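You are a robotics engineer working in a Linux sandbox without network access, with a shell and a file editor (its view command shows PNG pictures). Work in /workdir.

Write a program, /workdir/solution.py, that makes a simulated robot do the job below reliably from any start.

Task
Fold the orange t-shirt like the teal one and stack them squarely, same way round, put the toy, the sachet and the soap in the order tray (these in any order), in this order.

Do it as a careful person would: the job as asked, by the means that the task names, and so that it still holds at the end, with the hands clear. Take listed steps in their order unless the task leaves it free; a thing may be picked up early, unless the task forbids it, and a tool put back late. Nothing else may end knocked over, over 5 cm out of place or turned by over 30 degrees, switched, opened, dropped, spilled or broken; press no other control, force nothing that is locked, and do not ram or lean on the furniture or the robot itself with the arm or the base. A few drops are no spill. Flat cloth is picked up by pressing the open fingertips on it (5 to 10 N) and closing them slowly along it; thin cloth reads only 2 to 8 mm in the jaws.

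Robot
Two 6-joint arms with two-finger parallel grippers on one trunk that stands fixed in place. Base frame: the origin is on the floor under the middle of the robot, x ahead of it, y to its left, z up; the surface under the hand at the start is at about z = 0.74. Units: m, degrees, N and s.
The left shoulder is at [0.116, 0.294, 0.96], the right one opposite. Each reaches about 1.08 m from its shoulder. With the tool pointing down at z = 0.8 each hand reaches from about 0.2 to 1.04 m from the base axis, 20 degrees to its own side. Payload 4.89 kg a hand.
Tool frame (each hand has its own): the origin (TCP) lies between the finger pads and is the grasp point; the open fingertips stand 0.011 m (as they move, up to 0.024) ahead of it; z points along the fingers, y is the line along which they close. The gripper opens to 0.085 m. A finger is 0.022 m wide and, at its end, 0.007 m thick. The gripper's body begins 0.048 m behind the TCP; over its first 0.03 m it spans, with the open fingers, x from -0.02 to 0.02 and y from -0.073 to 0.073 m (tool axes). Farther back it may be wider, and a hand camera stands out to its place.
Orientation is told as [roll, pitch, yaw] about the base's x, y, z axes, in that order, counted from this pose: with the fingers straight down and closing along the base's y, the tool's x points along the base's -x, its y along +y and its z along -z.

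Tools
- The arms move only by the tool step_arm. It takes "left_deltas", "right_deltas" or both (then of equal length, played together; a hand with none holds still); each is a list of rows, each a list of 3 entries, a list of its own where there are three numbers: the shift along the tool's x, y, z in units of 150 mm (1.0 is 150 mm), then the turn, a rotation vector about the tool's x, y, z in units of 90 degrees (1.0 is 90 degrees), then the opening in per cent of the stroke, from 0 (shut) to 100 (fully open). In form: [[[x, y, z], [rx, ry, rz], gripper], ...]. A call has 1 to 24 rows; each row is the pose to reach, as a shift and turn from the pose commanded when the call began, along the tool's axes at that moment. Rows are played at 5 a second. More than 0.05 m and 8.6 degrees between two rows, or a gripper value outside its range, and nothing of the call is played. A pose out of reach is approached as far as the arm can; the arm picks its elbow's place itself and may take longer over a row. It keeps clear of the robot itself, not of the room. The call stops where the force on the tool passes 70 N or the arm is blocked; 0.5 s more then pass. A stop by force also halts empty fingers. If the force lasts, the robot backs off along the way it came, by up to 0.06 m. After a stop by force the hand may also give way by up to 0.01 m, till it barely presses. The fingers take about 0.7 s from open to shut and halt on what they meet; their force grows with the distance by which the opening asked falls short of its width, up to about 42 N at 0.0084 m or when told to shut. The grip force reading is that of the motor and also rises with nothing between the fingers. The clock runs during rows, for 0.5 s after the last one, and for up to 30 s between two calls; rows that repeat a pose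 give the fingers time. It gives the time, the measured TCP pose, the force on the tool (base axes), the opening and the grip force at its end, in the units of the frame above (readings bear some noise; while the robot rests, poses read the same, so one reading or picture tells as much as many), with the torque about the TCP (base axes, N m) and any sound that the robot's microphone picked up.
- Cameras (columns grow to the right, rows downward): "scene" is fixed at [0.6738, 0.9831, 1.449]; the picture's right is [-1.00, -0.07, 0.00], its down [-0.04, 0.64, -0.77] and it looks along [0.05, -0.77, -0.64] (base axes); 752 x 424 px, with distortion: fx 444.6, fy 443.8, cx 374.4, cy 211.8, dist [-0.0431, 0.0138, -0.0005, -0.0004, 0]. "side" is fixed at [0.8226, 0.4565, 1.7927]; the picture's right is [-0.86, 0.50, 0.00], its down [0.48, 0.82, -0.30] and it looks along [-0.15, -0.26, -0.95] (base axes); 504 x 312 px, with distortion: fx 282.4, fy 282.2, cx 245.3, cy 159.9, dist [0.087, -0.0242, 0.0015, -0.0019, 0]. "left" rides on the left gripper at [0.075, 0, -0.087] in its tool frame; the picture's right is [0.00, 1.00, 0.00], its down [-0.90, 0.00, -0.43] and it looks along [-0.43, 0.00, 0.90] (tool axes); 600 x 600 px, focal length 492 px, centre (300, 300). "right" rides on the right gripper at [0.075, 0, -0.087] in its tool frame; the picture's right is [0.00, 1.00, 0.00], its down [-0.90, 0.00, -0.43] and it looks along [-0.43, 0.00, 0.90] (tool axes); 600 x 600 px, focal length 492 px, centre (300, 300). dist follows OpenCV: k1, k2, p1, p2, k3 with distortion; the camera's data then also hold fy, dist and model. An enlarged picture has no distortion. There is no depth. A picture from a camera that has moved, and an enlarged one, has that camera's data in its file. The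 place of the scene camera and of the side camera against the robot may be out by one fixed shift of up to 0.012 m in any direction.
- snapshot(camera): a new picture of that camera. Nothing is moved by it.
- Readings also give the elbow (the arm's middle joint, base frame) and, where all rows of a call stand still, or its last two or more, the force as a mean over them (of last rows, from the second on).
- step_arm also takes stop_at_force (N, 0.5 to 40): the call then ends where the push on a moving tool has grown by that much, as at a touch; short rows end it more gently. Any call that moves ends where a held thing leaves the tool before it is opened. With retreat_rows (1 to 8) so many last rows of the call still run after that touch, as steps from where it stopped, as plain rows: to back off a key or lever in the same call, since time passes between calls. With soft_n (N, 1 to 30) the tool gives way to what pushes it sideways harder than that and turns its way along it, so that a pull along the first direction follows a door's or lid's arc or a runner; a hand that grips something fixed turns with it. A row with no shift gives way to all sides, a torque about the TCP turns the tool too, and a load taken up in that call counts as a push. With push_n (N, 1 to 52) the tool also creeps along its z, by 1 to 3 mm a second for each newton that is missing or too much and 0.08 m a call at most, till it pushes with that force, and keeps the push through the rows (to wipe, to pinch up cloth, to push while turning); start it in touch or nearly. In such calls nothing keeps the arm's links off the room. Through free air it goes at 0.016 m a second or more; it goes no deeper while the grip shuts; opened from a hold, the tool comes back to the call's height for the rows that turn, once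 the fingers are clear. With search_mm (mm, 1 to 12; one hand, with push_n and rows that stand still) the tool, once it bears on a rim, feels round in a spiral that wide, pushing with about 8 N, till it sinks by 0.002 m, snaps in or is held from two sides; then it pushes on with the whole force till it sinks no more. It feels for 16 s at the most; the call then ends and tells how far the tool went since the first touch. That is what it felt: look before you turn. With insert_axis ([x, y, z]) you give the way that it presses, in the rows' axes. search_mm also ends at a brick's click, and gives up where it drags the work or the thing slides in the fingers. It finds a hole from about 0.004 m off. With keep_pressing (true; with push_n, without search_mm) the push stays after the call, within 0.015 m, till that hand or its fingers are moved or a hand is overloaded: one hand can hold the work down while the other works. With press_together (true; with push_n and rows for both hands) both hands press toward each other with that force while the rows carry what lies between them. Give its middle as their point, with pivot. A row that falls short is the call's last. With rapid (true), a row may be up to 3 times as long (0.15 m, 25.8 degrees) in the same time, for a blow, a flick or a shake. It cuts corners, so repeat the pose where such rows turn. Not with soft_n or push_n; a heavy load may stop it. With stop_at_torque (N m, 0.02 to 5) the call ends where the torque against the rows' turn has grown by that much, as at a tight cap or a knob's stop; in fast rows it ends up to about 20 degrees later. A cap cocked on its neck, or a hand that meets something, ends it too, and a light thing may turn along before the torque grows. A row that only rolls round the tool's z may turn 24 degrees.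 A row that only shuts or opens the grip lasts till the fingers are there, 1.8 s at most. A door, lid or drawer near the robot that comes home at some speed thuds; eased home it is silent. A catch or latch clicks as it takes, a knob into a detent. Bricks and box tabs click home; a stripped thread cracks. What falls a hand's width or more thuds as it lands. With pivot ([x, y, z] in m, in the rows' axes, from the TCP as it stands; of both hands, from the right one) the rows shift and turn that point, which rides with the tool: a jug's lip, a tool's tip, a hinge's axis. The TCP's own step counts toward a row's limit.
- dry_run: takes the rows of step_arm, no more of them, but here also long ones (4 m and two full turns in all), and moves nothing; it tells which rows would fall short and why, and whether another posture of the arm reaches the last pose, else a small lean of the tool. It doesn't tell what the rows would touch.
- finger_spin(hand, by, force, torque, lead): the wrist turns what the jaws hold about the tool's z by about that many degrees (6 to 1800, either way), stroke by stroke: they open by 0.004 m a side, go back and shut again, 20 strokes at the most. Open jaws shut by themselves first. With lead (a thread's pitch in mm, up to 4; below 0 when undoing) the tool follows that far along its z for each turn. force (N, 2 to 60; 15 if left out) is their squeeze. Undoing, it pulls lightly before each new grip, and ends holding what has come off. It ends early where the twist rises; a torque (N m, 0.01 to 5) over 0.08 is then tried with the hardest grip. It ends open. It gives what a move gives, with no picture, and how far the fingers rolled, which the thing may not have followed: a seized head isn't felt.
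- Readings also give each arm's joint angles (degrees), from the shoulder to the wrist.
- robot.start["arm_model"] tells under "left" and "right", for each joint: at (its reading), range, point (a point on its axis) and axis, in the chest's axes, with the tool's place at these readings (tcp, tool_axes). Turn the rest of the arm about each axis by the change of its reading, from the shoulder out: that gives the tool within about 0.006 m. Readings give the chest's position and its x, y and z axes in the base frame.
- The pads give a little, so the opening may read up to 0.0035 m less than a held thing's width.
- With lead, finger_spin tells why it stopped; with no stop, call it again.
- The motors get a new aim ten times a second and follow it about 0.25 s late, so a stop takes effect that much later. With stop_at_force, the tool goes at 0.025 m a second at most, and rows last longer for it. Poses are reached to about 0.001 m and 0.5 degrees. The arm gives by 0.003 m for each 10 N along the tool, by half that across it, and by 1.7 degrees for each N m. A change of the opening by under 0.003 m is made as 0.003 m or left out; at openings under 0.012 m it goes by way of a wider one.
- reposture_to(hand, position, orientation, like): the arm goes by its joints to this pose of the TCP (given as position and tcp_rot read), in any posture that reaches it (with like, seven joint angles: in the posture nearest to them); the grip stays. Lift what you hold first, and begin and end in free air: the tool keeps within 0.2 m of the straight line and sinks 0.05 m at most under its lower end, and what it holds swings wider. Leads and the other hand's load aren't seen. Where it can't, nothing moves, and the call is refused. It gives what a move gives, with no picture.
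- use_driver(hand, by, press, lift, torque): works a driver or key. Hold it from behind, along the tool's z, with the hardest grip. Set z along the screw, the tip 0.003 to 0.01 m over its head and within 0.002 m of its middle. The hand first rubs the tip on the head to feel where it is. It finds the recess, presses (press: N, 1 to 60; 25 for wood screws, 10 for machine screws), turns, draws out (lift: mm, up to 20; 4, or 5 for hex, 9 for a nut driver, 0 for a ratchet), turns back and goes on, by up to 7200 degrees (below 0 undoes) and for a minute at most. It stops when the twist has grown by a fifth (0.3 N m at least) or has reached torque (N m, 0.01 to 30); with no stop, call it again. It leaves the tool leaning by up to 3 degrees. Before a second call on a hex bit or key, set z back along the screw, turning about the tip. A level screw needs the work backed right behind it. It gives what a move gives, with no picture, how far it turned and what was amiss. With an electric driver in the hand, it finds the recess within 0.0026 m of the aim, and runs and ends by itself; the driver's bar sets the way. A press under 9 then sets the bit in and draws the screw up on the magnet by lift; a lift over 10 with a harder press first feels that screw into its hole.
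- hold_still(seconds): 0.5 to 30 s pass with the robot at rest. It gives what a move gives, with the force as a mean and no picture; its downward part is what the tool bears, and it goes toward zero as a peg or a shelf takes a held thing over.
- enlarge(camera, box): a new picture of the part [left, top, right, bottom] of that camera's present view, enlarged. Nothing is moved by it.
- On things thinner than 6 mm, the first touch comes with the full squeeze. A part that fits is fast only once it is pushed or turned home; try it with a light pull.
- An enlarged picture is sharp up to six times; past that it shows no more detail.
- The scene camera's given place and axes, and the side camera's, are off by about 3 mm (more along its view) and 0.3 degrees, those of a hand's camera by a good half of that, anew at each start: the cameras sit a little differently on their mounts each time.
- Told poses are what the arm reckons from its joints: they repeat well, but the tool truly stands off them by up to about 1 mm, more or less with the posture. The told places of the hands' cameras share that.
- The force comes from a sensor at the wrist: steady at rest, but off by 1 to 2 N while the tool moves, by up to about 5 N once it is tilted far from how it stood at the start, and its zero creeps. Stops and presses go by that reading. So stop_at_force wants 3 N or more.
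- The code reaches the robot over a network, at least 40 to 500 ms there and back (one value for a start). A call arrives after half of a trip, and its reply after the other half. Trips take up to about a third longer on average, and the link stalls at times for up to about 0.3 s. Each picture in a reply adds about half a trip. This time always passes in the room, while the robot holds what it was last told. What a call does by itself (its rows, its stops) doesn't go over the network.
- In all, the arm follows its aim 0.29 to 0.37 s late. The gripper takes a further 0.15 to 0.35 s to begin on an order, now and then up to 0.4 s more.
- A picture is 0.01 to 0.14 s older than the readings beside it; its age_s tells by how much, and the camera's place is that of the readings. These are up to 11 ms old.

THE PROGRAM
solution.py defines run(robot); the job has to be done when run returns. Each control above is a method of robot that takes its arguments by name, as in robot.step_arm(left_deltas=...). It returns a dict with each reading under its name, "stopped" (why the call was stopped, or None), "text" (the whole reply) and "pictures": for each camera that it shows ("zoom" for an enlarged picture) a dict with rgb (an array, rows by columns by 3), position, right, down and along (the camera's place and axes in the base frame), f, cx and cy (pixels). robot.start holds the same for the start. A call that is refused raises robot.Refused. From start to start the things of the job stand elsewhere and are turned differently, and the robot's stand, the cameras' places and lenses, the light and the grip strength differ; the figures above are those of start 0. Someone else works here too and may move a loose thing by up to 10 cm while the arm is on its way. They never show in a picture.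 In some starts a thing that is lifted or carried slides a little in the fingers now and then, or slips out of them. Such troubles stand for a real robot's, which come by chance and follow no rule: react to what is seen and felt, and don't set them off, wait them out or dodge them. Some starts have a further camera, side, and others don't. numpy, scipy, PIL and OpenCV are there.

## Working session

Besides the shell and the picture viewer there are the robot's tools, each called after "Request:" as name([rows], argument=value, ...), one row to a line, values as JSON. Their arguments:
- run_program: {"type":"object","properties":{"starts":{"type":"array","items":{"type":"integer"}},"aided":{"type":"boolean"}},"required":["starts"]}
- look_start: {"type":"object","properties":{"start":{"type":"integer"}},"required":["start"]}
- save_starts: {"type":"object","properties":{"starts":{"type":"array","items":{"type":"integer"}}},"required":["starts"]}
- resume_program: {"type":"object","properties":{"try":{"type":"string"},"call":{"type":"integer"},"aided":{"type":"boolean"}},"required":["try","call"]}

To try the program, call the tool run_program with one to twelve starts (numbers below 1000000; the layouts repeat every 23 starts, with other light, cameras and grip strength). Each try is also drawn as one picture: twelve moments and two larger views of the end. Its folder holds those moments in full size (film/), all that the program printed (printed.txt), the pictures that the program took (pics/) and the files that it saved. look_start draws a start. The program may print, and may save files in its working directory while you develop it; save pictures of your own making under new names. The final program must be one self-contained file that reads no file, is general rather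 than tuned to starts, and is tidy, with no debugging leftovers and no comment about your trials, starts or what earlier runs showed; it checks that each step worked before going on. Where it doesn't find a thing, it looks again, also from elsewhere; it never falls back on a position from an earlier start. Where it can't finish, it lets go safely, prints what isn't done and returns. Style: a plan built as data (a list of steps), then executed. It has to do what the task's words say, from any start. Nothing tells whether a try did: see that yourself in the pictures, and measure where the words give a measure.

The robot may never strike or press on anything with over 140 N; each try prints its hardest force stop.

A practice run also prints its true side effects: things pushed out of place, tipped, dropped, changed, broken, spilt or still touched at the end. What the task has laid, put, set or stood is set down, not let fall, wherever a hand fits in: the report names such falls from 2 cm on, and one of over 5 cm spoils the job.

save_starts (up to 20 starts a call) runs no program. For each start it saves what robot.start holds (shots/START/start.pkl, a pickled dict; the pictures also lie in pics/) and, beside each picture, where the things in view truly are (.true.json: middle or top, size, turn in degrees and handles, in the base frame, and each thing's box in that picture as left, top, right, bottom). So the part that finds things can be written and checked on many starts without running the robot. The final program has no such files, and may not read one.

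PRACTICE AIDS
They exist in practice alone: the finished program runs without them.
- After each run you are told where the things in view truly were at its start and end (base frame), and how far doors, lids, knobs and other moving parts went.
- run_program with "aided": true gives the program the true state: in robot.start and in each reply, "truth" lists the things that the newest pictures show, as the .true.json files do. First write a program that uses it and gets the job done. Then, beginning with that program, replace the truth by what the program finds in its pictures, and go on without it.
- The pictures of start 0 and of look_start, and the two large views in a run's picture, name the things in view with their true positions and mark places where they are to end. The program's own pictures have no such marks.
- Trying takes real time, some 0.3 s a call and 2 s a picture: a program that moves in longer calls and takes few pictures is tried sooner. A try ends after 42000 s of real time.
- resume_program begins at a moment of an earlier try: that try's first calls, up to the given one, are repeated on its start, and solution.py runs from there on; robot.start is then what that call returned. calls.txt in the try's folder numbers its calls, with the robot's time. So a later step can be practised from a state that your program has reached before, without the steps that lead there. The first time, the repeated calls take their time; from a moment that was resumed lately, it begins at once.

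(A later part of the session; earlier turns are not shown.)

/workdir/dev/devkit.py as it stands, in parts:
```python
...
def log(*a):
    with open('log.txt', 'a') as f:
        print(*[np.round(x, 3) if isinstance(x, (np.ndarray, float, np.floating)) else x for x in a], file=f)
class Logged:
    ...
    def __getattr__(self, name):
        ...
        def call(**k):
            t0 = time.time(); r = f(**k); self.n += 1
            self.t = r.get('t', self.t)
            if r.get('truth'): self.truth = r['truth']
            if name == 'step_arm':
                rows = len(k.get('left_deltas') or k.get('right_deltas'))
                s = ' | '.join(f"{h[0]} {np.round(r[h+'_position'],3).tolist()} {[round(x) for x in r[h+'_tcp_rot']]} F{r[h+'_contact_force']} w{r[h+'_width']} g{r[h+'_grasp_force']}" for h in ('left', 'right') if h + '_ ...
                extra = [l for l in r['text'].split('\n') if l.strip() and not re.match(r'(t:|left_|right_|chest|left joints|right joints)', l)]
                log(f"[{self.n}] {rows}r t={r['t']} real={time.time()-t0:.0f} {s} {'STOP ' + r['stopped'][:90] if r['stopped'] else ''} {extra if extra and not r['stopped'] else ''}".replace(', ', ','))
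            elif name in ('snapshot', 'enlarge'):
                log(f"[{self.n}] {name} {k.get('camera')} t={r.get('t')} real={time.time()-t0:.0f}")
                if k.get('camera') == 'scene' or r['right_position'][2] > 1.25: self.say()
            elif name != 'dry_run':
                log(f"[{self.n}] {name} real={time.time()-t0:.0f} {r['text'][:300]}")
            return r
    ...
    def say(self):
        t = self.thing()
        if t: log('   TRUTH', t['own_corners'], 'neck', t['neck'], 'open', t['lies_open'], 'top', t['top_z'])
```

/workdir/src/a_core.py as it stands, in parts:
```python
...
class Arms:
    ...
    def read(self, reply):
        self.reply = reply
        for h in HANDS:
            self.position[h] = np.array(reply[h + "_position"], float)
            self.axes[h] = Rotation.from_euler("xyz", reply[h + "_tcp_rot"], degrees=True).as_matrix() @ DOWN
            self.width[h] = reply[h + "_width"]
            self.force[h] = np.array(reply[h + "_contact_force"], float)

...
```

```bash
cd /workdir; cat src/f_fold.py src/g_things.py; cat dev/e4.py; cat dev/build.sh
```

```text
# ---------------------------------------------------------------- folding and stacking

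def along_far_fold(cloth, frame):
    """The frame set on the far fold and the hem as they lie, and how far that fold strays from a straight line."""
    run, _ = frame.read(cloth.rim)
    origin, along, stray = cloth.side(frame.origin, frame.along, frame.out, run.min() + 0.05, run.max() - 0.07)
    frame = Frame(origin, along, across(along) * np.sign(across(along) @ frame.out))
    run, reach = frame.read(cloth.rim)
    frame.origin = frame.place(np.median(run[(run < run.min() + 0.06) & (reach < -0.04) & (reach > -0.18)]), 0.0)
    return frame, stray


def lies_ready(job, cloth):
    """Whether the shirt lies on its front, straight, with the far side folded in as far as it should be."""
    try:
        frame, stray = along_far_fold(cloth, job.frame)
    except Trouble:
        return False
    neck = cloth.neck(frame.along)
    cuff = frame.read(cloth.farthest(-frame.out))
    hem = frame.read(cloth.farthest(-frame.out - frame.along))
    log("READY stray", stray, "neck", None if neck is None else np.array(frame.read(neck)), "cuff", np.array(cuff), "hem", np.array(hem),
        "moved", np.array(job.frame.read(frame.origin)), "turn", wrap(bearing(frame.along) - bearing(job.frame.along)))
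    if neck is None or cloth.print_area() > 2e-4:
        return False
    length, middle = frame.read(neck)
    job.frame, job.middle, job.length = frame, -middle, length
    return (stray < 0.03 and abs(length - LENGTH) < 0.04 and abs(-middle - FOLD_HALF) < 0.035
            and abs(middle - cuff[1] - CUFF_HALF) < 0.04)


def fold_over(hold, goals, rests, radii):
    """Carries both pinches in arches to their goals and lets them go there."""
    stations = [{h: at(hold.spots[h] + part * (goals[h] - hold.spots[h]),
                       TABLE + 0.004 + part * rests[h] + 0.85 * radii[h] * math.sin(math.pi * part)) for h in HANDS}
                for part in (0.04, 0.15, 0.32, 0.5, 0.68, 0.85, 1.0)]
    hold.carry(*stations, step=0.04)
    hold.let_go()


def deal(pinches):
    """Gives two pinches to the hands in a way that they can take them."""
    a, b = pinches
    for left, right in sorted(((a, b), (b, a)), key=lambda pair: (pair[1].point - pair[0].point) @ way(105)):
        if plan_pinches({"left": left, "right": right}):
            return {"left": left, "right": right}
    raise Trouble("the corners of the shirt cannot be reached")


def corner_pinch(cloth, direction, inset, opening):
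    """A pinch at the corner that stands out most in a direction."""
    point = cloth.farthest(direction)
    tip = min(cloth.tips(), key=lambda t: np.linalg.norm(t.point - point))
    if np.linalg.norm(tip.point - point) < 0.015:
        return Pinch(tip.point, tip.out, inset, opening)
    return Pinch(point, unit(direction), inset, opening)


def fold_near_side(job):
    """Folds the near sleeve and side in, so that the shirt is as wide as the teal one."""
    cloth, frame = job.cloth, job.frame
    line = -np.clip(2 * job.middle, 0.205, 0.222) - 0.002
    pinches = deal([corner_pinch(cloth, way_out, 0.015, 40.0) for way_out in (-frame.out + 0.2 * frame.along, -frame.out - frame.along)])
    hold = take(job.arms, pinches)
    places = {h: frame.read(hold.spots[h]) for h in HANDS}
    fold_over(hold, {h: frame.place(run, 2 * line - reach) for h, (run, reach) in places.items()},
              {h: 0.018 if run > LENGTH / 2 else 0.009 for h, (run, _) in places.items()},
              {h: line - reach for h, (_, reach) in places.items()})
    job.cloth = cloth = look_at_shirt(job, 0.008)
    job.frame, stray = along_far_fold(cloth, frame)
    origin, along, near_stray = cloth.side(job.frame.origin, job.frame.along, -job.frame.out, 0.03, LENGTH - 0.06)
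    widths = [-job.frame.read(origin + run * along)[1] for run in (0.0, SHOULDER_RUN)]
    log("STRIP want", -line, "widths", np.array(widths), "stray", stray, near_stray, "length", job.frame.read(cloth.rim)[0].max())
    job.widths = widths


def end_pinches(cloth, frame, end, edge, inset, opening, height=0.0015):
    """Pinches at the two corners of one end of a strip."""
    if not edge:
        pinches = []
        for side in (frame.out, -frame.out):
            pinches.append(Pinch(cloth.farthest(end + side), unit(end + side), inset, opening))
        return pinches
    _, reach = frame.read(cloth.rim)
    pinches = []
    for side in (frame.out, -frame.out):
        lane = np.abs(reach - frame.read(cloth.farthest(end + side) - 0.022 * side)[1]) < 0.011
        rim = cloth.rim[lane]
        outer = rim[rim @ end > (rim @ end).max() - 0.02]
        pinches.append(Pinch(outer.mean(0), end, inset, opening, True, height))
    return pinches


def fold_in_half(job):
    """Folds one end of the strip onto the other."""
    cloth, frame = job.cloth, job.frame
    length = frame.read(cloth.rim)[0].max()
    end = -frame.along if FOLD_END == "hem" else frame.along
    size = (0.012, 45.0, 0.0025) if HALF_EDGE else (0.018, 58.0)
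    hold = take(job.arms, deal(end_pinches(cloth, frame, end, HALF_EDGE, *size)), refine=False)
    line = (length - (0.022 if CARRY_END == "open" else 0.034)) / 2
    goals = {}
    for h in HANDS:
        run, reach = frame.read(hold.spots[h])
        ratio = job.widths[1] / job.widths[0]
        goals[h] = frame.place(2 * line - run, reach * (ratio if FOLD_END == "hem" else 1 / ratio))
    fold_over(hold, goals, {h: 0.014 for h in HANDS}, {h: line - 0.015 for h in HANDS})
    job.cloth = cloth = look_at_shirt(job, 0.012)
    run, reach = frame.read(cloth.rim)
    log("PACKET run", run.min(), run.max(), "reach", reach.min(), reach.max(), "line", line, "area", cloth.area)
    job.collar = -end


def find_pile(job):
    """Measures where the teal shirt lies and which way its collar points."""
    box, picture = measure(job.arms, "teal", 0.5, job.pile.centre if job.pile else None)
    job.heading = max((box.yaw + turn for turn in (0, 90, 180, 270)),
                      key=lambda heading: collar_marks(picture, box, heading) + 0.005 * math.cos(math.radians(heading)))
    job.pile = box
    log("PILE", box.centre, job.heading)


def stack(job):
    """Takes the packet by one end and lays it on the pile, collar up."""
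    cloth, frame = job.cloth, job.frame
    find_pile(job)
    job.arms.hurry({"left": [(vec(job.near + 0.03, job.left + 0.18, 1.08), tool(), 100)]})
    run, reach = frame.read(cloth.rim)
    sides = [cloth.side(frame.origin, frame.along, side, run.min() + 0.04, run.max() - 0.05) for side in (frame.out, -frame.out)]
    along = unit(sides[0][1] + sides[1][1])
    frame = Frame((sides[0][0] + sides[1][0]) / 2, along, across(along) * np.sign(across(along) @ frame.out))
    run, _ = frame.read(cloth.rim)
    centre, length = frame.place((run.min() + run.max()) / 2, 0.0), run.max() - run.min()
    sense = 1.0 if CARRY_END == "open" else -1.0
    end, ahead = along * np.sign(along @ job.collar) * sense, way(job.heading) * sense
    turned_over = -1.0 if FOLD_END == "hem" else 1.0
    size = (0.016, 55.0, 0.003) if CARRY_EDGE else (0.021, 78.0)
    pinches = end_pinches(cloth, frame, end, CARRY_EDGE, *size)
    goals = [job.pile.centre + ((p.spot() - centre) @ end) * ahead + turned_over * ((p.spot() - centre) @ across(end)) * across(ahead) for p in pinches]
    order = sorted(range(2), key=lambda k: -goals[k][1])
    pinches, goals = ({h: both[k] for h, k in zip(HANDS, order)} for both in (pinches, goals))
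    turn = heading_of(goals) - heading_of(spots_of(pinches))
    if not plan_pinches(pinches, {h: turn for h in HANDS}):
        raise Trouble("the corners of the folded shirt cannot be reached")
    log("STACK", [p.point.round(3).tolist() for p in pinches.values()], [round(p.yaw) for p in pinches.values()], "turn", turn, "length", length)
    hold = take(job.arms, pinches, refine=False)
    hang = (hold.centre - centre) @ end + length / 2
    middle, top = sum(goals.values()) / 2, PILE_TOP - TABLE
    lifted, over = hold.centre - 0.75 * hang * end, middle - (hang + 0.01) * ahead
    hold.carry(bar(hold.centre - 0.01 * end, 0.05, hold.heading, hold.span), bar(hold.centre - 0.3 * hang * end, 0.7 * hang, hold.heading, hold.span),
               bar(lifted, hang + 0.03, hold.heading, hold.span), step=0.04)
    job.arms.picture("scene")
    hold.carry(*(bar(lifted + part * (over - lifted), hang + top + 0.035, hold.heading + part * turn, hold.span) for part in (0.15, 0.4, 0.65, 0.85, 1.0)), step=0.04)
    job.arms.picture("scene")
    hold.carry(*(bar(middle - back * ahead, top + height, hold.heading + turn, hold.span) for back, height in
                 ((hang - 0.01, hang), (0.45 * hang, 0.58 * hang), (0.12 * hang, 0.25 * hang), (0.0, 0.008))), step=0.03, least=CARRY_LEAN)
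    job.arms.picture("scene")
    hold.let_go()
    job.arms.hurry({"right": [(job.arms.position["right"] + 0.06 * UP,), (vec(job.near + 0.05, -0.3, 1.1), tool(), 100)],
                    "left": [(job.arms.position["left"] + 0.06 * UP,), (job.arms.position["left"] + 0.12 * UP,)]})
    picture = look_at(job.arms, job.pile.centre, 0.5)
    cloth = Cloth(picture, Grid(job.pile.centre - 0.25, job.pile.centre + 0.25, 0.001), PILE_TOP + 0.01)
    run, reach = Frame(job.pile.centre, way(job.heading), across(way(job.heading))).read(cloth.rim)
    log("STACKED run", run.min(), run.max(), "reach", reach.min(), reach.max(), "area", cloth.area)


# ---------------------------------------------------------------- small things into the tray

GOODS = ("soap", "sachet", "toy")
TRAY_FLOOR = 0.004
TRAY_HALF = 0.072
CARRY_HEIGHT = 0.046
GRIP_HEIGHT = 0.005


class Tray:
    """The order tray; its first axis is the one that points away from the robot."""

    def __init__(self, box, heading):
        self.centre, self.heading = box.centre, heading + wrap(box.yaw - heading, 90)
        self.axes = np.array([way(self.heading), across(way(self.heading))])

    def inside(self, points):
        return (np.asarray(points) - self.centre) @ self.axes.T

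    def outside(self, place):
        return self.centre + np.asarray(place) @ self.axes

    def holds(self, box):
        return box is not None and np.abs(self.inside(box.corners())).max() < TRAY_HALF + 0.008

    def free_place(self, name, wish, others):
        """The place nearest to the wish with room for a thing and for the fingers at its sides."""
        grid = Grid((-0.1, -0.1), (0.1, 0.1), 0.001)
        free = (np.abs(grid.xy).max(2) < TRAY_HALF).astype(np.uint8)
        for box in others:
            cv2.fillConvexPoly(free, grid.index(self.inside(box.corners()))[:, ::-1].round().astype(np.int32), 0)
        room = ndimage.distance_transform_edt(free) * grid.cell
        length, width = SHAPES[name][:2]
        run, aside = np.abs(np.mgrid[-40:41, -40:41]) * grid.cell
        shape = (run <= length / 2) & (aside <= width / 2) | (run <= 0.02) & (aside <= width / 2 + 0.008)
        room = cv2.erode(room.astype(np.float32), shape.astype(np.uint8))
        score = np.minimum(room, 0.006) - 0.03 * np.linalg.norm(grid.xy - wish, axis=2)
        return grid.place(np.unravel_index(np.argmax(score), grid.shape))


def lean_for(xy, yaw, least=0.0):
    """The least lean with which the left hand reaches down to a place, and how far behind it the fingers grip."""
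    for lean in np.arange(least, 46.0, 2.5):
        behind = 0.017 * np.clip((lean - 10) / 15, 0, 1)
        axes, tips = tool(yaw, lean), at(xy - behind * way(yaw), TABLE + 0.01)
        if all(reaches("left", tips - 0.022 * axes[:, 2] + rise * UP, axes) for rise in (0.0, CARRY_HEIGHT)):
            break
    return lean, behind


def survey_tray(job):
    """Looks into the tray; returns the footprints of the goods that lie in it."""
    box, picture = measure(job.arms, "tray", 0.30, job.seen.get("tray"))
    job.tray = Tray(box, job.tray.heading if job.tray else outward("left", box.centre))
    job.seen["tray"] = box.centre
    boxes = {name: find_box(picture, name, 0.5, TABLE + TRAY_FLOOR) for name in GOODS}
    return {name: box for name, box in boxes.items() if job.tray.holds(box)}


def hover_over(job, name, lean, behind):
    """Brings the open hand over a thing, following it if it has moved; returns its middle, its heading and tool axes."""
    arms, box = job.arms, search(job.arms, name, job.seen["tray"] - vec(0.15, 0.0))
    for _ in range(5):
        ahead = outward("left", box.centre)
        yaw = ahead + wrap(box.yaw - ahead, 180)
        axes = tool(yaw, lean_for(box.centre, yaw, lean)[0])
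        spot = box.centre - behind * way(yaw)
        arms.hurry({"left": [(tcp_over(at(spot, TABLE + 0.085), axes, 100), axes, 100)]})
        seen = find_box(arms.picture("left"), name, 0.3)
        if seen and np.linalg.norm(seen.centre - box.centre) < 0.012 and abs(wrap(seen.yaw - yaw, 180)) < 8:
            yaw += wrap(seen.yaw - yaw, 180)
            return seen.centre, yaw, tool(yaw, lean_for(box.centre, yaw, lean)[0])
        box = seen or search(arms, name, box.centre)
    raise Trouble("the %s does not stay in view" % name)


def grips(arms, name):
    return arms.width["left"] > SHAPES[name][1] - 0.009 and arms.reply["left_grasp_force"] > 6


def pick_up(job, name, lean, behind):
    """Grips a thing no harder than needed and lifts it; returns where its near bottom edge is in tool axes."""
    arms, (length, width) = job.arms, SHAPES[name][:2]
    centre, yaw, axes = hover_over(job, name, lean, behind)
    low = tcp_over(at(centre - behind * way(yaw), TABLE + GRIP_HEIGHT), axes, 100 * width / STROKE)
    arms.move({"left": [(low + 0.03 * UP, axes, 100 * (width + 0.013) / STROKE, 4), (None, None, None, 2)]})
    if arms.move({"left": [(low,)]}, stop_at_force=6):
        raise Trouble("the fingers met something beside the %s" % name)
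    for squeeze in (0.003, 0.0065):
        arms.move({"left": [(None, None, 100 * (width - squeeze) / STROKE)]})
        if grips(arms, name):
            break
    job.way_back = [(low + CARRY_HEIGHT * UP, axes), (low + 0.001 * UP, axes)]
    arms.move({"left": [(low + CARRY_HEIGHT * UP, None, None, 3)]})
    if not grips(arms, name):
        raise Trouble("the %s did not come up" % name)
    return axes.T @ (at(centre - length / 2 * way(yaw), TABLE) - low)


def release(arms):
    arms.move({"left": [(None, None, 100 * (arms.width["left"] + 0.007) / STROKE)]})
    arms.move({"left": [(arms.position["left"] - 0.05 * arms.axes["left"][:, 2],)]})


def set_down(job, name, place, lean, heel):
    """Carries the held thing low over the rim and lowers it to the tray's floor; if it meets something, puts it back."""
    arms, tray = job.arms, job.tray
    axes = tool(tray.heading, lean)
    low = at(tray.outside(place - vec(SHAPES[name][0] / 2, 0.0)), TABLE + TRAY_FLOOR + 0.001) - axes @ heel
    high = low + (CARRY_HEIGHT - TRAY_FLOOR) * UP
    arms.move({"left": [(high, axes)]}, step=0.03)
    if not grips(arms, name):
        raise Trouble("the %s slipped out of the fingers" % name)
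    arms.move({"left": [(low,)]}, stop_at_force=4)
    if arms.position["left"][2] > low[2] + 0.012:
        arms.move({"left": [(high,), job.way_back[0]]}, step=0.03)
        arms.move({"left": job.way_back[1:]}, stop_at_force=4)
        release(arms)
        raise Trouble("the %s met something on its way into the tray" % name)
    release(arms)


def put_in_tray(job, name, wish):
    inside = survey_tray(job)
    if name not in inside:
        place = job.tray.free_place(name, vec(*wish), inside.values())
        lean, behind = lean_for(job.tray.outside(place), job.tray.heading)
        log("PLACE", name, place, lean, behind, job.tray.centre, job.tray.heading, list(inside))
        set_down(job, name, place, lean, pick_up(job, name, min(lean, 10.0), behind))
        if name not in survey_tray(job):
            raise Trouble("the %s is not in the tray" % name)
class Job:
    def __init__(self, robot):
        self.R = Logged(robot); self.arms = Arms(self.R); self.seen = {}; self.tray = None

def run(robot):
    J = Job(robot); A = J.arms
    try:
        if START % 23 in (1, 3):
            for x in (1.08, 1.09, 1.10, 1.11, 1.12, 1.13):
                a = tool(-10, 40); p = vec(x, 0.22, 0.77)
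                log('DRY', x, arm_shape('left', p, a)[0], J.R.dry_run(left_deltas=[A.row('left', (p, a, 50))])['text'][:160])
        A.hurry({'right': [(vec(0.5, -0.4, 1.1), tool(), 100)]})
        box, pic = measure(A, 'teal', 0.5)
        t = J.R.thing('folded teal t-shirt')
        log('PILE', box.centre - np.array(t['centre'][:2]), wrap(box.yaw - t['yaw'], 90), box.length, box.width, [round(1000 * collar_marks(pic, box, box.yaw + k)) for k in (0, 90, 180, 270)])
        for name, wish in (('soap', (0.034, -0.003)), ('sachet', (-0.035, 0.034)), ('toy', (-0.028, -0.041))):
            for k in range(3):
                try:
                    put_in_tray(J, name, wish); break
                except Trouble as e:
                    print(e); log('TROUBLE', e); A.move({'left': [(None, None, 70)]})
        print(list(survey_tray(J)))
    except Exception:
        log(traceback.format_exc()); print('EXC')
#!/bin/bash
# build.sh experiment.py : core + devkit + experiment
cd /workdir; cat src/[a-y]_*.py dev/devkit.py "$1" > solution.py; python3 -m py_compile solution.py && date
```

```bash
cd /workdir; python3 - <<'E'
s=open('dev/devkit.py').read()
s=s.replace("if k.get('camera') == 'scene' or r['right_position'][2] > 1.25: self.say()","if k.get('camera') in ('scene', 'right'): self.say()")
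s=s.replace("self.t = r.get('t', self.t)","self.t = r.get('t') or self.t")
s=s.replace("        if t: log('   TRUTH', t['own_corners'], 'neck', t['neck'], 'open', t['lies_open'], 'top', t['top_z'])","        if t: log('   TRUTH', t.get('own_corners'), 'neck', t.get('neck'), 'open', t.get('lies_open'), 'top', t.get('top_z'))")
open('dev/devkit.py','w').write(s)
E
dev/build.sh dev/e5.py; cat dev/m5.py; python3 dev/m5.py 0 2 2>&1 | tail -20; grep -h TRUTH runs/006_start0/log.txt | head -3; ls runs | tr '\n' ' '
```

```text
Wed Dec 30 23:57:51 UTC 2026
# whole pipeline on a kinematic mock with drawn pictures
import sys; sys.path.insert(0,'/workdir/dev')
from mock import *
import cv2,re
def camera(m,h):
    a=m.a[h]; n=lambda v:np.array(v)/np.linalg.norm(v)
    return dict(position=m.p[h]+a@np.array([0.075,0,-0.087]),right=a@np.array([0,1.,0]),down=a@n([-.9,0,-.43]),along=a@n([-.43,0,.9]),f=492.,cx=300.,cy=300.,rgb=np.full((600,600,3),170,np.uint8))
def draw(ns,p,poly,z,col):
    poly=np.vstack([np.linspace(a,b,8,endpoint=False) for a,b in zip(poly,np.roll(poly,-1,0))])
    u,v,d=ns['project'](p,np.c_[poly,np.full(len(poly),z)]); k=d>0.02
    if k.sum()>2: cv2.fillPoly(p['rgb'],[np.clip(np.c_[u,v][k]*8,-1e5,1e5).astype(np.int32)],col,cv2.LINE_AA,3)
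half=[(0.43,0),(0.436,0.035),(0.45,0.056),(0.40,0.17),(0.345,0.264),(0.252,0.218),(0.265,0.178),(0,0.173)]
def shirt(far=1,near=1):
    def side(f): return half if f else half[:3]+[(0.428,0.1075),(0,0.1075)]
    return np.array(side(far)+[(t,-l) for t,l in side(near)[:0:-1]])
def main(st):
    ns=setup(st); S=dict(poly=None,stage='heap')
    way,across,vec=ns['way'],ns['across'],ns['vec']
    def wrapf(name,after):
        f=ns[name]
        def g(*a,**k):
            r=f(*a,**k); after(*a); return r
        ns[name]=g
    def put(P,o,a,n): S['poly']=o+P[:,:1]*a+P[:,1:]*n
    def after_spread(J,hold,kind):
        L,R=J.released; J.R._r.taut=0.32
        if kind=='corners':
            a=way(90); put(shirt(0,1)*[1,1],L-0.45*a-0.056*way(0),a,way(0)); S['stage']='r1'
            P=np.array(half[:3]+[(0,0.056)]+[(t,-l) for t,l in half[:0:-1]]); put(P,L-0.45*a-0.056*way(0),a,way(0))
        else:
            a=way(18); n=way(108); put(shirt(1,0),L-0.335*a-0.25*n,a,n); S['stage']='r2'
    wrapf('spread',after_spread)
    def after_drape(J,hold,cuff): f=J.frame; S['f']=(f.origin-0.1075*f.out,f.along,f.out); put(shirt(0,1),*S['f']); S['stage']='d'
    wrapf('drape',after_drape)
    def after_fold(*a):
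        if S['stage']=='d': put(shirt(0,0),*S['f']); S['stage']='strip'
        else:
            P=shirt(0,0); P[:,0]=np.maximum(P[:,0],0.214)
            if ns['FOLD_END']!='hem': P[:,0]=0.428-P[:,0]
            put(P,*S['f']); S['stage']='packet'
    wrapf('fold_over',after_fold)
    def pic(m,cam):
        if cam=='scene': return {}
        p=camera(m,cam); th={t['name']:t for t in m.start['truth']}
        def rect(t,l,w,yaw):
            c=np.array(t.get('centre',t.get('top'))[:2]); a=way(yaw)*l/2; b=across(way(yaw))*w/2; return np.array([c+a+b,c+a-b,c-a-b,c-a+b])
        t=th['folded teal t-shirt']; draw(ns,p,rect(t,.23,.205,t['yaw']+90),0.771,(40,130,130))
        if S['poly'] is None:
            c=np.array(th['orange t-shirt']['centre'][:2]); S['poly']=c+np.array([(0.1,0.1),(0.05,-0.02),(-0.02,-0.1),(-0.1,-0.05),(-0.05,0.08)])
        if S['stage']=='packet' and cam=='left' and m.t>S.get('tp',1e9)+8 and m.p['left'][2]>1: draw(ns,p,rect(t,.23,.205,t['yaw']+90),0.79,(200,100,40))
        if S['stage']=='packet': S.setdefault('tp',m.t)
        draw(ns,p,S['poly'],0.743,(200,100,40))
        if S['stage'] in('r1','r2'): c=S['poly'].mean(0); draw(ns,p,c+0.02*np.array([(1,1),(1,-1),(-1,-1),(-1,1)]),0.743,(230,230,230))
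        return p
    m=Mock(st,pic,ns); ns['run'](m)
    L=[l for l in open('log.txt') if not l.startswith(('DRY','   TR'))]
    if len(sys.argv)==2: print(''.join(l[:230].rstrip()+'\n' for l in L if 'snapshot' not in l))
    else:
        for l in L:
            if l.startswith(('STEP',)): print(l.split()[1],end='; ')
            if 'REACH' in l or 'GAP' in l: print('\n  ',l[:12],l[l.rfind("['"):].strip()[:120])
            if l.startswith(('TROUBLE','HOLD','STACK ')) or 'Error' in l or 'File' in l: print(re.sub(r'\[\[.*\]\]','',l.strip())[:70],end='; ')
        print('\n==',st,round(m.t))
for st in map(int,sys.argv[1:]): main(st)
done
open_shirt; HOLD corners None  [-141, 17]; HOLD flank left  [-17, 50]; fold_near_side; fold_in_half; stack; STACK  [-55, 35] turn 103.112 length 0.234; 
== 0 98
done
open_shirt; HOLD corners None  [-144, 18]; HOLD shoulders left  [-16, 63]; HOLD flank left  [-87, -26]; 
   [34] 7r t=49 ['REACH left row 5 0.816 1.00 72']
fold_near_side; fold_in_half; stack; STACK  [-70, 35] turn 99.833 length 0.234; 
== 2 119
002_start0 003_start0 003_start1 004_start0 004_start1 004_start10 004_start11 004_start2 004_start3 004_start4 004_start5 004_start6 004_start7 004_start8 004_start9 005_start0 005_start1 005_start10 005_start11 005_start2 005_start3 005_start4 005_start5 005_start6 005_start7 005_start8 005_start9 007_start0 007_start1 007_start10 007_start3 007_start6 007_start9 008_start0 008_start1 008_start10 008_start11 008_start2 008_start3 008_start4 008_start5 008_start6 008_start7 008_start8 008_start9 grep: runs/006_start0/log.txt: No such file or directory
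```

Request:
run_program(starts=[0,1,2,3,4,5,6,7,8,9,10,11], aided=true)

```text
start 0: the program ran to its end; ended at 182 s after 91 calls; force stops 0; side effects: none; picture: runs/009_start0/film.png
truly, at the start (base frame, m): orange t-shirt middle [0.605, 0.025, 0.765], its own corners (two of the hem, then the upper outer ends) [[0.521, 0.04, 0.742], [0.597, -0.007, 0.754], [0.602, 0.127, 0.741], [0.576, -0.044, 0.741]], the middle of its top edge [0.686, 0.099, 0.743], 19% lying open; toy middle [0.784, 0.342, 0.753], turned 2.0 degrees; order tray top [0.928, 0.478, 0.744], turned -66.0 degrees; sachet middle [0.765, 0.548, 0.749], turned 30.0 degrees; soap middle [0.777, 0.44, 0.751], turned -22.0 degrees; folded teal t-shirt middle [0.56, 0.447, 0.771], turned -87.0 degrees; folded grey t-shirt middle [0.565, 0.454, 0.75], turned -90.0 degrees
truly, at the end (base frame, m): orange t-shirt middle [0.516, 0.463, 0.794], its own corners (two of the hem, then the upper outer ends) [[0.601, 0.566, 0.743], [0.605, 0.344, 0.774], [0.559, 0.451, 0.788], [0.58, 0.417, 0.798]], the middle of its top edge [0.622, 0.511, 0.783], 28% lying open; toy middle [0.784, 0.342, 0.753], turned 2.0 degrees; order tray top [0.928, 0.478, 0.744], turned -66.0 degrees; sachet middle [0.765, 0.548, 0.749], turned 30.0 degrees; soap middle [0.777, 0.44, 0.751], turned -22.0 degrees; folded teal t-shirt middle [0.559, 0.447, 0.771], turned -87.0 degrees; folded grey t-shirt middle [0.565, 0.454, 0.75], turned -90.0 degrees
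done

start 1: the program ran to its end; ended at 118 s after 57 calls; force stops 0; side effects: none; picture: runs/009_start1/film.png
truly, at the start (base frame, m): orange t-shirt middle [0.77, -0.067, 0.765], its own corners (two of the hem, then the upper outer ends) [[0.684, -0.07, 0.742], [0.769, -0.1, 0.754], [0.744, 0.032, 0.741], [0.757, -0.14, 0.741]], the middle of its top edge [0.833, 0.023, 0.743], 19% lying open; toy middle [0.916, 0.184, 0.753], turned 28.0 degrees; order tray top [1.086, 0.224, 0.744], turned -107.0 degrees; sachet middle [0.966, 0.386, 0.749], turned -8.0 degrees; soap middle [0.921, 0.301, 0.751], turned 6.0 degrees; folded teal t-shirt middle [0.719, 0.271, 0.771], turned -87.0 degrees; folded grey t-shirt middle [0.724, 0.278, 0.75], turned -90.0 degrees
truly, at the end (base frame, m): orange t-shirt middle [0.898, -0.032, 0.756], its own corners (two of the hem, then the upper outer ends) [[0.908, 0.033, 0.756], [0.854, 0.039, 0.777], [0.895, -0.006, 0.757], [0.819, -0.002, 0.746]], the middle of its top edge [0.906, 0.099, 0.742], 25% lying open; toy middle [0.916, 0.184, 0.753], turned 28.0 degrees; order tray top [1.086, 0.224, 0.744], turned -107.0 degrees; sachet middle [0.966, 0.386, 0.749], turned -8.0 degrees; soap middle [0.921, 0.301, 0.751], turned 6.0 degrees; order tray middle [1.086, 0.224, 0.757], turned -107.0 degrees; folded teal t-shirt middle [0.719, 0.271, 0.771], turned -87.0 degrees; folded grey t-shirt middle [0.724, 0.278, 0.75], turned -90.0 degrees
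the shirt is not where it was seen

start 2: the program ran to its end; ended at 179 s after 70 calls; force stops 0; side effects: none; picture: runs/009_start2/film.png
truly, at the start (base frame, m): orange t-shirt middle [0.468, -0.082, 0.765], its own corners (two of the hem, then the upper outer ends) [[0.386, -0.056, 0.742], [0.456, -0.113, 0.754], [0.478, 0.02, 0.741], [0.43, -0.147, 0.741]], the middle of its top edge [0.558, -0.02, 0.743], 19% lying open; toy middle [0.589, 0.243, 0.753], turned 0.0 degrees; order tray top [0.755, 0.271, 0.744], turned -114.0 degrees; sachet middle [0.585, 0.435, 0.749], turned 36.0 degrees; soap middle [0.588, 0.339, 0.751], turned 7.0 degrees; folded teal t-shirt middle [0.38, 0.31, 0.771], turned -90.0 degrees; order tray middle [0.755, 0.271, 0.757], turned -114.0 degrees; folded grey t-shirt middle [0.386, 0.316, 0.75], turned -93.0 degrees; green shorts middle [0.469, 0.72, 0.774], its own corners (two of the hem, then the upper outer ends) [[0.421, 0.731, 0.741], [0.427, 0.612, 0.741], [0.536, 0.6, 0.744], [0.561, 0.749, 0.743]], the middle of its top edge [0.49, 0.644, 0.741], 18% lying open
truly, at the end (base frame, m): orange t-shirt middle [0.758, -0.115, 0.749], its own corners (two of the hem, then the upper outer ends) [[0.887, -0.359, 0.745], [0.765, -0.15, 0.742], [0.765, 0.067, 0.78], [0.58, -0.246, 0.741]], the middle of its top edge [0.657, 0.022, 0.742], 57% lying open; toy middle [0.589, 0.243, 0.753], turned 0.0 degrees; order tray top [0.755, 0.271, 0.744], turned -114.0 degrees; sachet middle [0.585, 0.435, 0.749], turned 36.0 degrees; soap middle [0.588, 0.339, 0.751], turned 7.0 degrees; folded teal t-shirt middle [0.38, 0.31, 0.771], turned -90.0 degrees; folded grey t-shirt middle [0.386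, 0.316, 0.75], turned -93.0 degrees
the shirt does not come to lie flat

start 3: the program ran to its end; ended at 153 s after 64 calls; force stops 0; side effects: none; picture: runs/009_start3/film.png
truly, at the start (base frame, m): orange t-shirt middle [0.808, -0.077, 0.765], its own corners (two of the hem, then the upper outer ends) [[0.724, -0.09, 0.742], [0.811, -0.109, 0.754], [0.771, 0.019, 0.741], [0.804, -0.151, 0.741]], the middle of its top edge [0.86, 0.02, 0.743], 19% lying open; toy middle [0.907, 0.207, 0.753], turned -1.0 degrees; order tray top [1.079, 0.301, 0.744], turned -84.0 degrees; sachet middle [0.867, 0.378, 0.749], turned -4.0 degrees; soap middle [0.864, 0.286, 0.751], turned 5.0 degrees; folded teal t-shirt middle [0.662, 0.285, 0.771], turned -88.0 degrees; folded grey t-shirt middle [0.667, 0.291, 0.75], turned -90.0 degrees
truly, at the end (base frame, m): orange t-shirt middle [0.768, -0.155, 0.747], its own corners (two of the hem, then the upper outer ends) [[0.965, -0.336, 0.768], [0.959, -0.023, 0.754], [0.641, -0.015, 0.767], [0.622, -0.38, 0.741]], the middle of its top edge [0.657, -0.129, 0.742], 74% lying open; toy middle [0.907, 0.207, 0.753], turned -1.0 degrees; order tray top [1.079, 0.301, 0.744], turned -84.0 degrees; sachet middle [0.867, 0.378, 0.749], turned -4.0 degrees; soap middle [0.864, 0.286, 0.751], turned 5.0 degrees; folded teal t-shirt middle [0.662, 0.285, 0.771], turned -88.0 degrees; folded grey t-shirt middle [0.667, 0.291, 0.75], turned -90.0 degrees
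the shirt does not come to lie flat

start 4: the program ran to its end; ended at 76 s after 40 calls; force stops 0; side effects: none; picture: runs/009_start4/film.png
truly, at the start (base frame, m): orange t-shirt middle [0.64, -0.134, 0.765], its own corners (two of the hem, then the upper outer ends) [[0.556, -0.118, 0.742], [0.632, -0.166, 0.754], [0.637, -0.032, 0.741], [0.611, -0.203, 0.741]], the middle of its top edge [0.722, -0.061, 0.743], 19% lying open; toy middle [0.722, 0.21, 0.753], turned 26.0 degrees; order tray top [0.89, 0.237, 0.744], turned -107.0 degrees; sachet middle [0.751, 0.405, 0.749], turned 23.0 degrees; soap middle [0.749, 0.301, 0.751], turned 0.0 degrees; folded teal t-shirt middle [0.526, 0.256, 0.771], turned -85.0 degrees; folded grey t-shirt middle [0.531, 0.263, 0.75], turned -88.0 degrees; green shorts middle [0.619, 0.67, 0.774], its own corners (two of the hem, then the upper outer ends) [[0.571, 0.681, 0.741], [0.577, 0.562, 0.741], [0.686, 0.55, 0.744], [0.711, 0.699, 0.743]], the middle of its top edge [0.64, 0.594, 0.741], 18% lying open
truly, at the end (base frame, m): orange t-shirt middle [0.773, -0.228, 0.75], its own corners (two of the hem, then the upper outer ends) [[0.754, -0.34, 0.742], [0.816, -0.402, 0.742], [0.661, -0.104, 0.752], [0.581, -0.153, 0.741]], the middle of its top edge [0.833, -0.027, 0.742], 45% lying open; toy middle [0.722, 0.21, 0.753], turned 26.0 degrees; order tray top [0.89, 0.237, 0.744], turned -107.0 degrees; sachet middle [0.751, 0.405, 0.749], turned 23.0 degrees; soap middle [0.749, 0.301, 0.751], turned 0.0 degrees; folded teal t-shirt middle [0.526, 0.256, 0.771], turned -85.0 degrees; folded grey t-shirt middle [0.531, 0.263, 0.75], turned -88.0 degrees
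the shirt does not come to lie flat

start 5: the program ran to its end; ended at 190 s after 93 calls; force stops 0; side effects: none; picture: runs/009_start5/film.png
truly, at the start (base frame, m): orange t-shirt middle [0.556, -0.116, 0.765], its own corners (two of the hem, then the upper outer ends) [[0.476, -0.085, 0.742], [0.542, -0.146, 0.754], [0.572, -0.016, 0.741], [0.515, -0.179, 0.741]], the middle of its top edge [0.65, -0.059, 0.743], 19% lying open; toy middle [0.607, 0.177, 0.753], turned -7.0 degrees; order tray top [0.786, 0.297, 0.744], turned -116.0 degrees; sachet middle [0.633, 0.379, 0.749], turned -4.0 degrees; soap middle [0.627, 0.299, 0.751], turned 2.0 degrees; folded teal t-shirt middle [0.436, 0.333, 0.771], turned -85.0 degrees; folded grey t-shirt middle [0.441, 0.34, 0.75], turned -87.0 degrees; order tray middle [0.786, 0.297, 0.757], turned -116.0 degrees; green shorts middle [0.519, 0.67, 0.774], its own corners (two of the hem, then the upper outer ends) [[0.471, 0.681, 0.741], [0.476, 0.562, 0.741], [0.586, 0.55, 0.744], [0.611, 0.699, 0.743]], the middle of its top edge [0.54, 0.594, 0.741], 18% lying open
truly, at the end (base frame, m): orange t-shirt middle [0.421, 0.324, 0.799], its own corners (two of the hem, then the upper outer ends) [[0.512, 0.403, 0.792], [0.549, 0.24, 0.778], [0.469, 0.369, 0.807], [0.391, 0.345, 0.787]], the middle of its top edge [0.517, 0.342, 0.803], 25% lying open; toy middle [0.607, 0.177, 0.753], turned -7.0 degrees; order tray top [0.786, 0.297, 0.744], turned -116.0 degrees; sachet middle [0.633, 0.379, 0.749], turned -4.0 degrees; soap middle [0.627, 0.299, 0.751], turned 2.0 degrees; folded teal t-shirt middle [0.436, 0.333, 0.771], turned -85.0 degrees; folded grey t-shirt middle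 [0.441, 0.339, 0.75], turned -87.0 degrees
done

start 6: the program ran to its end; ended at 128 s after 58 calls; force stops 0; side effects: child tee is still touched; picture: runs/009_start6/film.png
truly, at the start (base frame, m): orange t-shirt middle [0.739, 0.023, 0.765], its own corners (two of the hem, then the upper outer ends) [[0.661, -0.013, 0.742], [0.751, -0.008, 0.754], [0.678, 0.105, 0.741], [0.755, -0.05, 0.741]], the middle of its top edge [0.763, 0.13, 0.743], 19% lying open; toy middle [0.839, 0.334, 0.753], turned 9.0 degrees; order tray top [0.994, 0.351, 0.744], turned -72.0 degrees; sachet middle [0.867, 0.554, 0.749], turned -9.0 degrees; soap middle [0.844, 0.436, 0.751], turned 4.0 degrees; folded teal t-shirt middle [0.631, 0.452, 0.771], turned -95.0 degrees; folded grey t-shirt middle [0.637, 0.458, 0.75], turned -97.0 degrees
truly, at the end (base frame, m): orange t-shirt middle [0.811, 0.003, 0.756], its own corners (two of the hem, then the upper outer ends) [[0.865, 0.005, 0.768], [0.751, 0.057, 0.77], [0.799, 0.004, 0.761], [0.744, 0.021, 0.747]], the middle of its top edge [0.817, 0.108, 0.742], 20% lying open; toy middle [0.839, 0.334, 0.753], turned 9.0 degrees; order tray top [0.994, 0.351, 0.744], turned -72.0 degrees; sachet middle [0.867, 0.554, 0.749], turned -9.0 degrees; soap middle [0.844, 0.436, 0.751], turned 4.0 degrees; order tray middle [0.994, 0.351, 0.757], turned -72.0 degrees; folded teal t-shirt middle [0.631, 0.452, 0.771], turned -95.0 degrees; folded grey t-shirt middle [0.637, 0.458, 0.75], turned -97.0 degrees
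the hands were stopped (stopped in row 20 (left hand): the arm was blocked (forearm on something outside); the commanded pose is now the measured one)

start 7: the program ran to its end; ended at 158 s after 67 calls; force stops 0; side effects: none; picture: runs/009_start7/film.png
truly, at the start (base frame, m): orange t-shirt middle [0.576, -0.153, 0.765], its own corners (two of the hem, then the upper outer ends) [[0.492, -0.169, 0.742], [0.581, -0.185, 0.754], [0.537, -0.059, 0.741], [0.575, -0.227, 0.741]], the middle of its top edge [0.626, -0.055, 0.743], 19% lying open; toy middle [0.721, 0.229, 0.753], turned -8.0 degrees; order tray top [0.866, 0.219, 0.744], turned -79.0 degrees; sachet middle [0.742, 0.383, 0.749], turned 3.0 degrees; soap middle [0.714, 0.3, 0.751], turned 2.0 degrees; folded teal t-shirt middle [0.536, 0.318, 0.771], turned -86.0 degrees; folded grey t-shirt middle [0.541, 0.324, 0.75], turned -88.0 degrees; green shorts middle [0.619, 0.67, 0.774], its own corners (two of the hem, then the upper outer ends) [[0.571, 0.681, 0.741], [0.576, 0.562, 0.741], [0.686, 0.55, 0.744], [0.711, 0.699, 0.743]], the middle of its top edge [0.64, 0.594, 0.741], 18% lying open
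truly, at the end (base frame, m): orange t-shirt middle [0.663, -0.275, 0.756], its own corners (two of the hem, then the upper outer ends) [[0.642, -0.348, 0.747], [0.565, -0.319, 0.748], [0.576, -0.292, 0.754], [0.606, -0.283, 0.772]], the middle of its top edge [0.654, -0.309, 0.773], 22% lying open; toy middle [0.721, 0.229, 0.753], turned -8.0 degrees; order tray top [0.866, 0.219, 0.744], turned -79.0 degrees; sachet middle [0.742, 0.383, 0.749], turned 3.0 degrees; soap middle [0.714, 0.3, 0.751], turned 2.0 degrees
the shirt is not where it was seen

start 8: the program ran to its end; ended at 160 s after 68 calls; force stops 0; side effects: none; picture: runs/009_start8/film.png
truly, at the start (base frame, m): orange t-shirt middle [0.643, -0.033, 0.765], its own corners (two of the hem, then the upper outer ends) [[0.557, -0.035, 0.742], [0.641, -0.066, 0.754], [0.62, 0.066, 0.741], [0.628, -0.107, 0.741]], the middle of its top edge [0.708, 0.054, 0.743], 19% lying open; toy middle [0.752, 0.283, 0.753], turned 23.0 degrees; order tray top [0.907, 0.387, 0.744], turned -79.0 degrees; sachet middle [0.726, 0.463, 0.749], turned 3.0 degrees; soap middle [0.737, 0.387, 0.751], turned -8.0 degrees; folded teal t-shirt middle [0.544, 0.359, 0.771], turned -89.0 degrees; folded grey t-shirt middle [0.55, 0.365, 0.75], turned -92.0 degrees
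truly, at the end (base frame, m): orange t-shirt middle [0.704, -0.17, 0.746], its own corners (two of the hem, then the upper outer ends) [[0.415, -0.205, 0.744], [0.547, 0.041, 0.741], [0.931, -0.019, 0.746], [0.666, -0.319, 0.751]], the middle of its top edge [0.894, -0.283, 0.742], 80% lying open; toy middle [0.752, 0.283, 0.753], turned 23.0 degrees; order tray top [0.907, 0.387, 0.744], turned -79.0 degrees; sachet middle [0.726, 0.463, 0.749], turned 3.0 degrees; soap middle [0.737, 0.387, 0.751], turned -8.0 degrees; folded teal t-shirt middle [0.544, 0.359, 0.771], turned -89.0 degrees; folded grey t-shirt middle [0.55, 0.365, 0.75], turned -92.0 degrees
the shirt does not come to lie flat

start 9: the program ran to its end; ended at 162 s after 80 calls; force stops 0; side effects: none; picture: runs/009_start9/film.png
truly, at the start (base frame, m): orange t-shirt middle [0.707, -0.064, 0.765], its own corners (two of the hem, then the upper outer ends) [[0.621, -0.066, 0.742], [0.705, -0.097, 0.754], [0.683, 0.036, 0.741], [0.692, -0.137, 0.741]], the middle of its top edge [0.772, 0.025, 0.743], 19% lying open; toy middle [0.78, 0.206, 0.753], turned -17.0 degrees; order tray top [0.954, 0.251, 0.744], turned -54.0 degrees; sachet middle [0.786, 0.376, 0.749], turned 3.0 degrees; soap middle [0.77, 0.304, 0.751], turned -5.0 degrees; folded teal t-shirt middle [0.582, 0.292, 0.771], turned -91.0 degrees; folded grey t-shirt middle [0.588, 0.298, 0.75], turned -94.0 degrees; green shorts middle [0.669, 0.67, 0.774], its own corners (two of the hem, then the upper outer ends) [[0.621, 0.681, 0.741], [0.627, 0.562, 0.741], [0.736, 0.55, 0.744], [0.761, 0.699, 0.743]], the middle of its top edge [0.69, 0.594, 0.741], 18% lying open; order tray middle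 [0.954, 0.251, 0.757], turned -54.0 degrees
truly, at the end (base frame, m): orange t-shirt middle [0.565, 0.32, 0.794], its own corners (two of the hem, then the upper outer ends) [[0.589, 0.399, 0.763], [0.643, 0.208, 0.79], [0.588, 0.293, 0.788], [0.68, 0.328, 0.785]], the middle of its top edge [0.699, 0.254, 0.802], 30% lying open; toy middle [0.78, 0.206, 0.753], turned -17.0 degrees; order tray top [0.954, 0.251, 0.744], turned -54.0 degrees; sachet middle [0.786, 0.376, 0.749], turned 3.0 degrees; soap middle [0.77, 0.304, 0.751], turned -5.0 degrees; folded teal t-shirt middle [0.582, 0.292, 0.771], turned -91.0 degrees; folded grey t-shirt middle [0.588, 0.298, 0.75], turned -94.0 degrees
done

start 10: the program ran to its end; ended at 126 s after 56 calls; force stops 0; side effects: none; picture: runs/009_start10/film.png
truly, at the start (base frame, m): orange t-shirt middle [0.738, -0.023, 0.765], its own corners (two of the hem, then the upper outer ends) [[0.654, -0.003, 0.742], [0.728, -0.054, 0.754], [0.74, 0.079, 0.741], [0.706, -0.09, 0.741]], the middle of its top edge [0.823, 0.047, 0.743], 19% lying open; toy middle [0.827, 0.261, 0.753], turned 3.0 degrees; order tray top [0.985, 0.29, 0.744], turned -86.0 degrees; sachet middle [0.822, 0.413, 0.749], turned 29.0 degrees; soap middle [0.841, 0.322, 0.751], turned 0.0 degrees; folded teal t-shirt middle [0.628, 0.289, 0.771], turned -91.0 degrees; folded grey t-shirt middle [0.633, 0.295, 0.75], turned -94.0 degrees
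truly, at the end (base frame, m): orange t-shirt middle [0.779, -0.122, 0.75], its own corners (two of the hem, then the upper outer ends) [[0.746, -0.348, 0.752], [0.673, -0.323, 0.742], [0.798, -0.033, 0.765], [0.738, 0.019, 0.755]], the middle of its top edge [0.814, 0.088, 0.742], 46% lying open; toy middle [0.827, 0.261, 0.753], turned 3.0 degrees; order tray top [0.985, 0.29, 0.744], turned -86.0 degrees; sachet middle [0.822, 0.413, 0.749], turned 29.0 degrees; soap middle [0.841, 0.322, 0.751], turned 0.0 degrees; folded teal t-shirt middle [0.628, 0.289, 0.771], turned -91.0 degrees; folded grey t-shirt middle [0.633, 0.295, 0.75], turned -94.0 degrees
the corners of the shirt cannot be reached

start 11: the program ran to its end; ended at 160 s after 82 calls; force stops 0; side effects: none; picture: runs/009_start11/film.png
truly, at the start (base frame, m): orange t-shirt middle [0.671, 0.003, 0.765], its own corners (two of the hem, then the upper outer ends) [[0.589, 0.029, 0.742], [0.659, -0.028, 0.754], [0.681, 0.105, 0.741], [0.633, -0.062, 0.741]], the middle of its top edge [0.761, 0.065, 0.743], 19% lying open; toy middle [0.77, 0.266, 0.753], turned 9.0 degrees; order tray top [0.929, 0.287, 0.744], turned -75.0 degrees; sachet middle [0.814, 0.442, 0.749], turned -3.0 degrees; soap middle [0.77, 0.352, 0.751], turned -3.0 degrees; folded teal t-shirt middle [0.58, 0.357, 0.771], turned -87.0 degrees; folded grey t-shirt middle [0.585, 0.364, 0.75], turned -90.0 degrees; green shorts middle [0.669, 0.72, 0.774], its own corners (two of the hem, then the upper outer ends) [[0.621, 0.731, 0.741], [0.627, 0.612, 0.741], [0.736, 0.6, 0.744], [0.761, 0.749, 0.743]], the middle of its top edge [0.69, 0.644, 0.741], 18% lying open
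truly, at the end (base frame, m): orange t-shirt middle [0.565, 0.338, 0.8], its own corners (two of the hem, then the upper outer ends) [[0.662, 0.395, 0.783], [0.687, 0.301, 0.783], [0.589, 0.376, 0.791], [0.584, 0.272, 0.811]], the middle of its top edge [0.614, 0.271, 0.81], 24% lying open; toy middle [0.77, 0.266, 0.753], turned 9.0 degrees; order tray top [0.929, 0.287, 0.744], turned -75.0 degrees; sachet middle [0.814, 0.442, 0.749], turned -3.0 degrees; soap middle [0.77, 0.352, 0.751], turned -3.0 degrees; folded teal t-shirt middle [0.58, 0.357, 0.771], turned -87.0 degrees; folded grey t-shirt middle [0.586, 0.364, 0.75], turned -90.0 degrees
done
```

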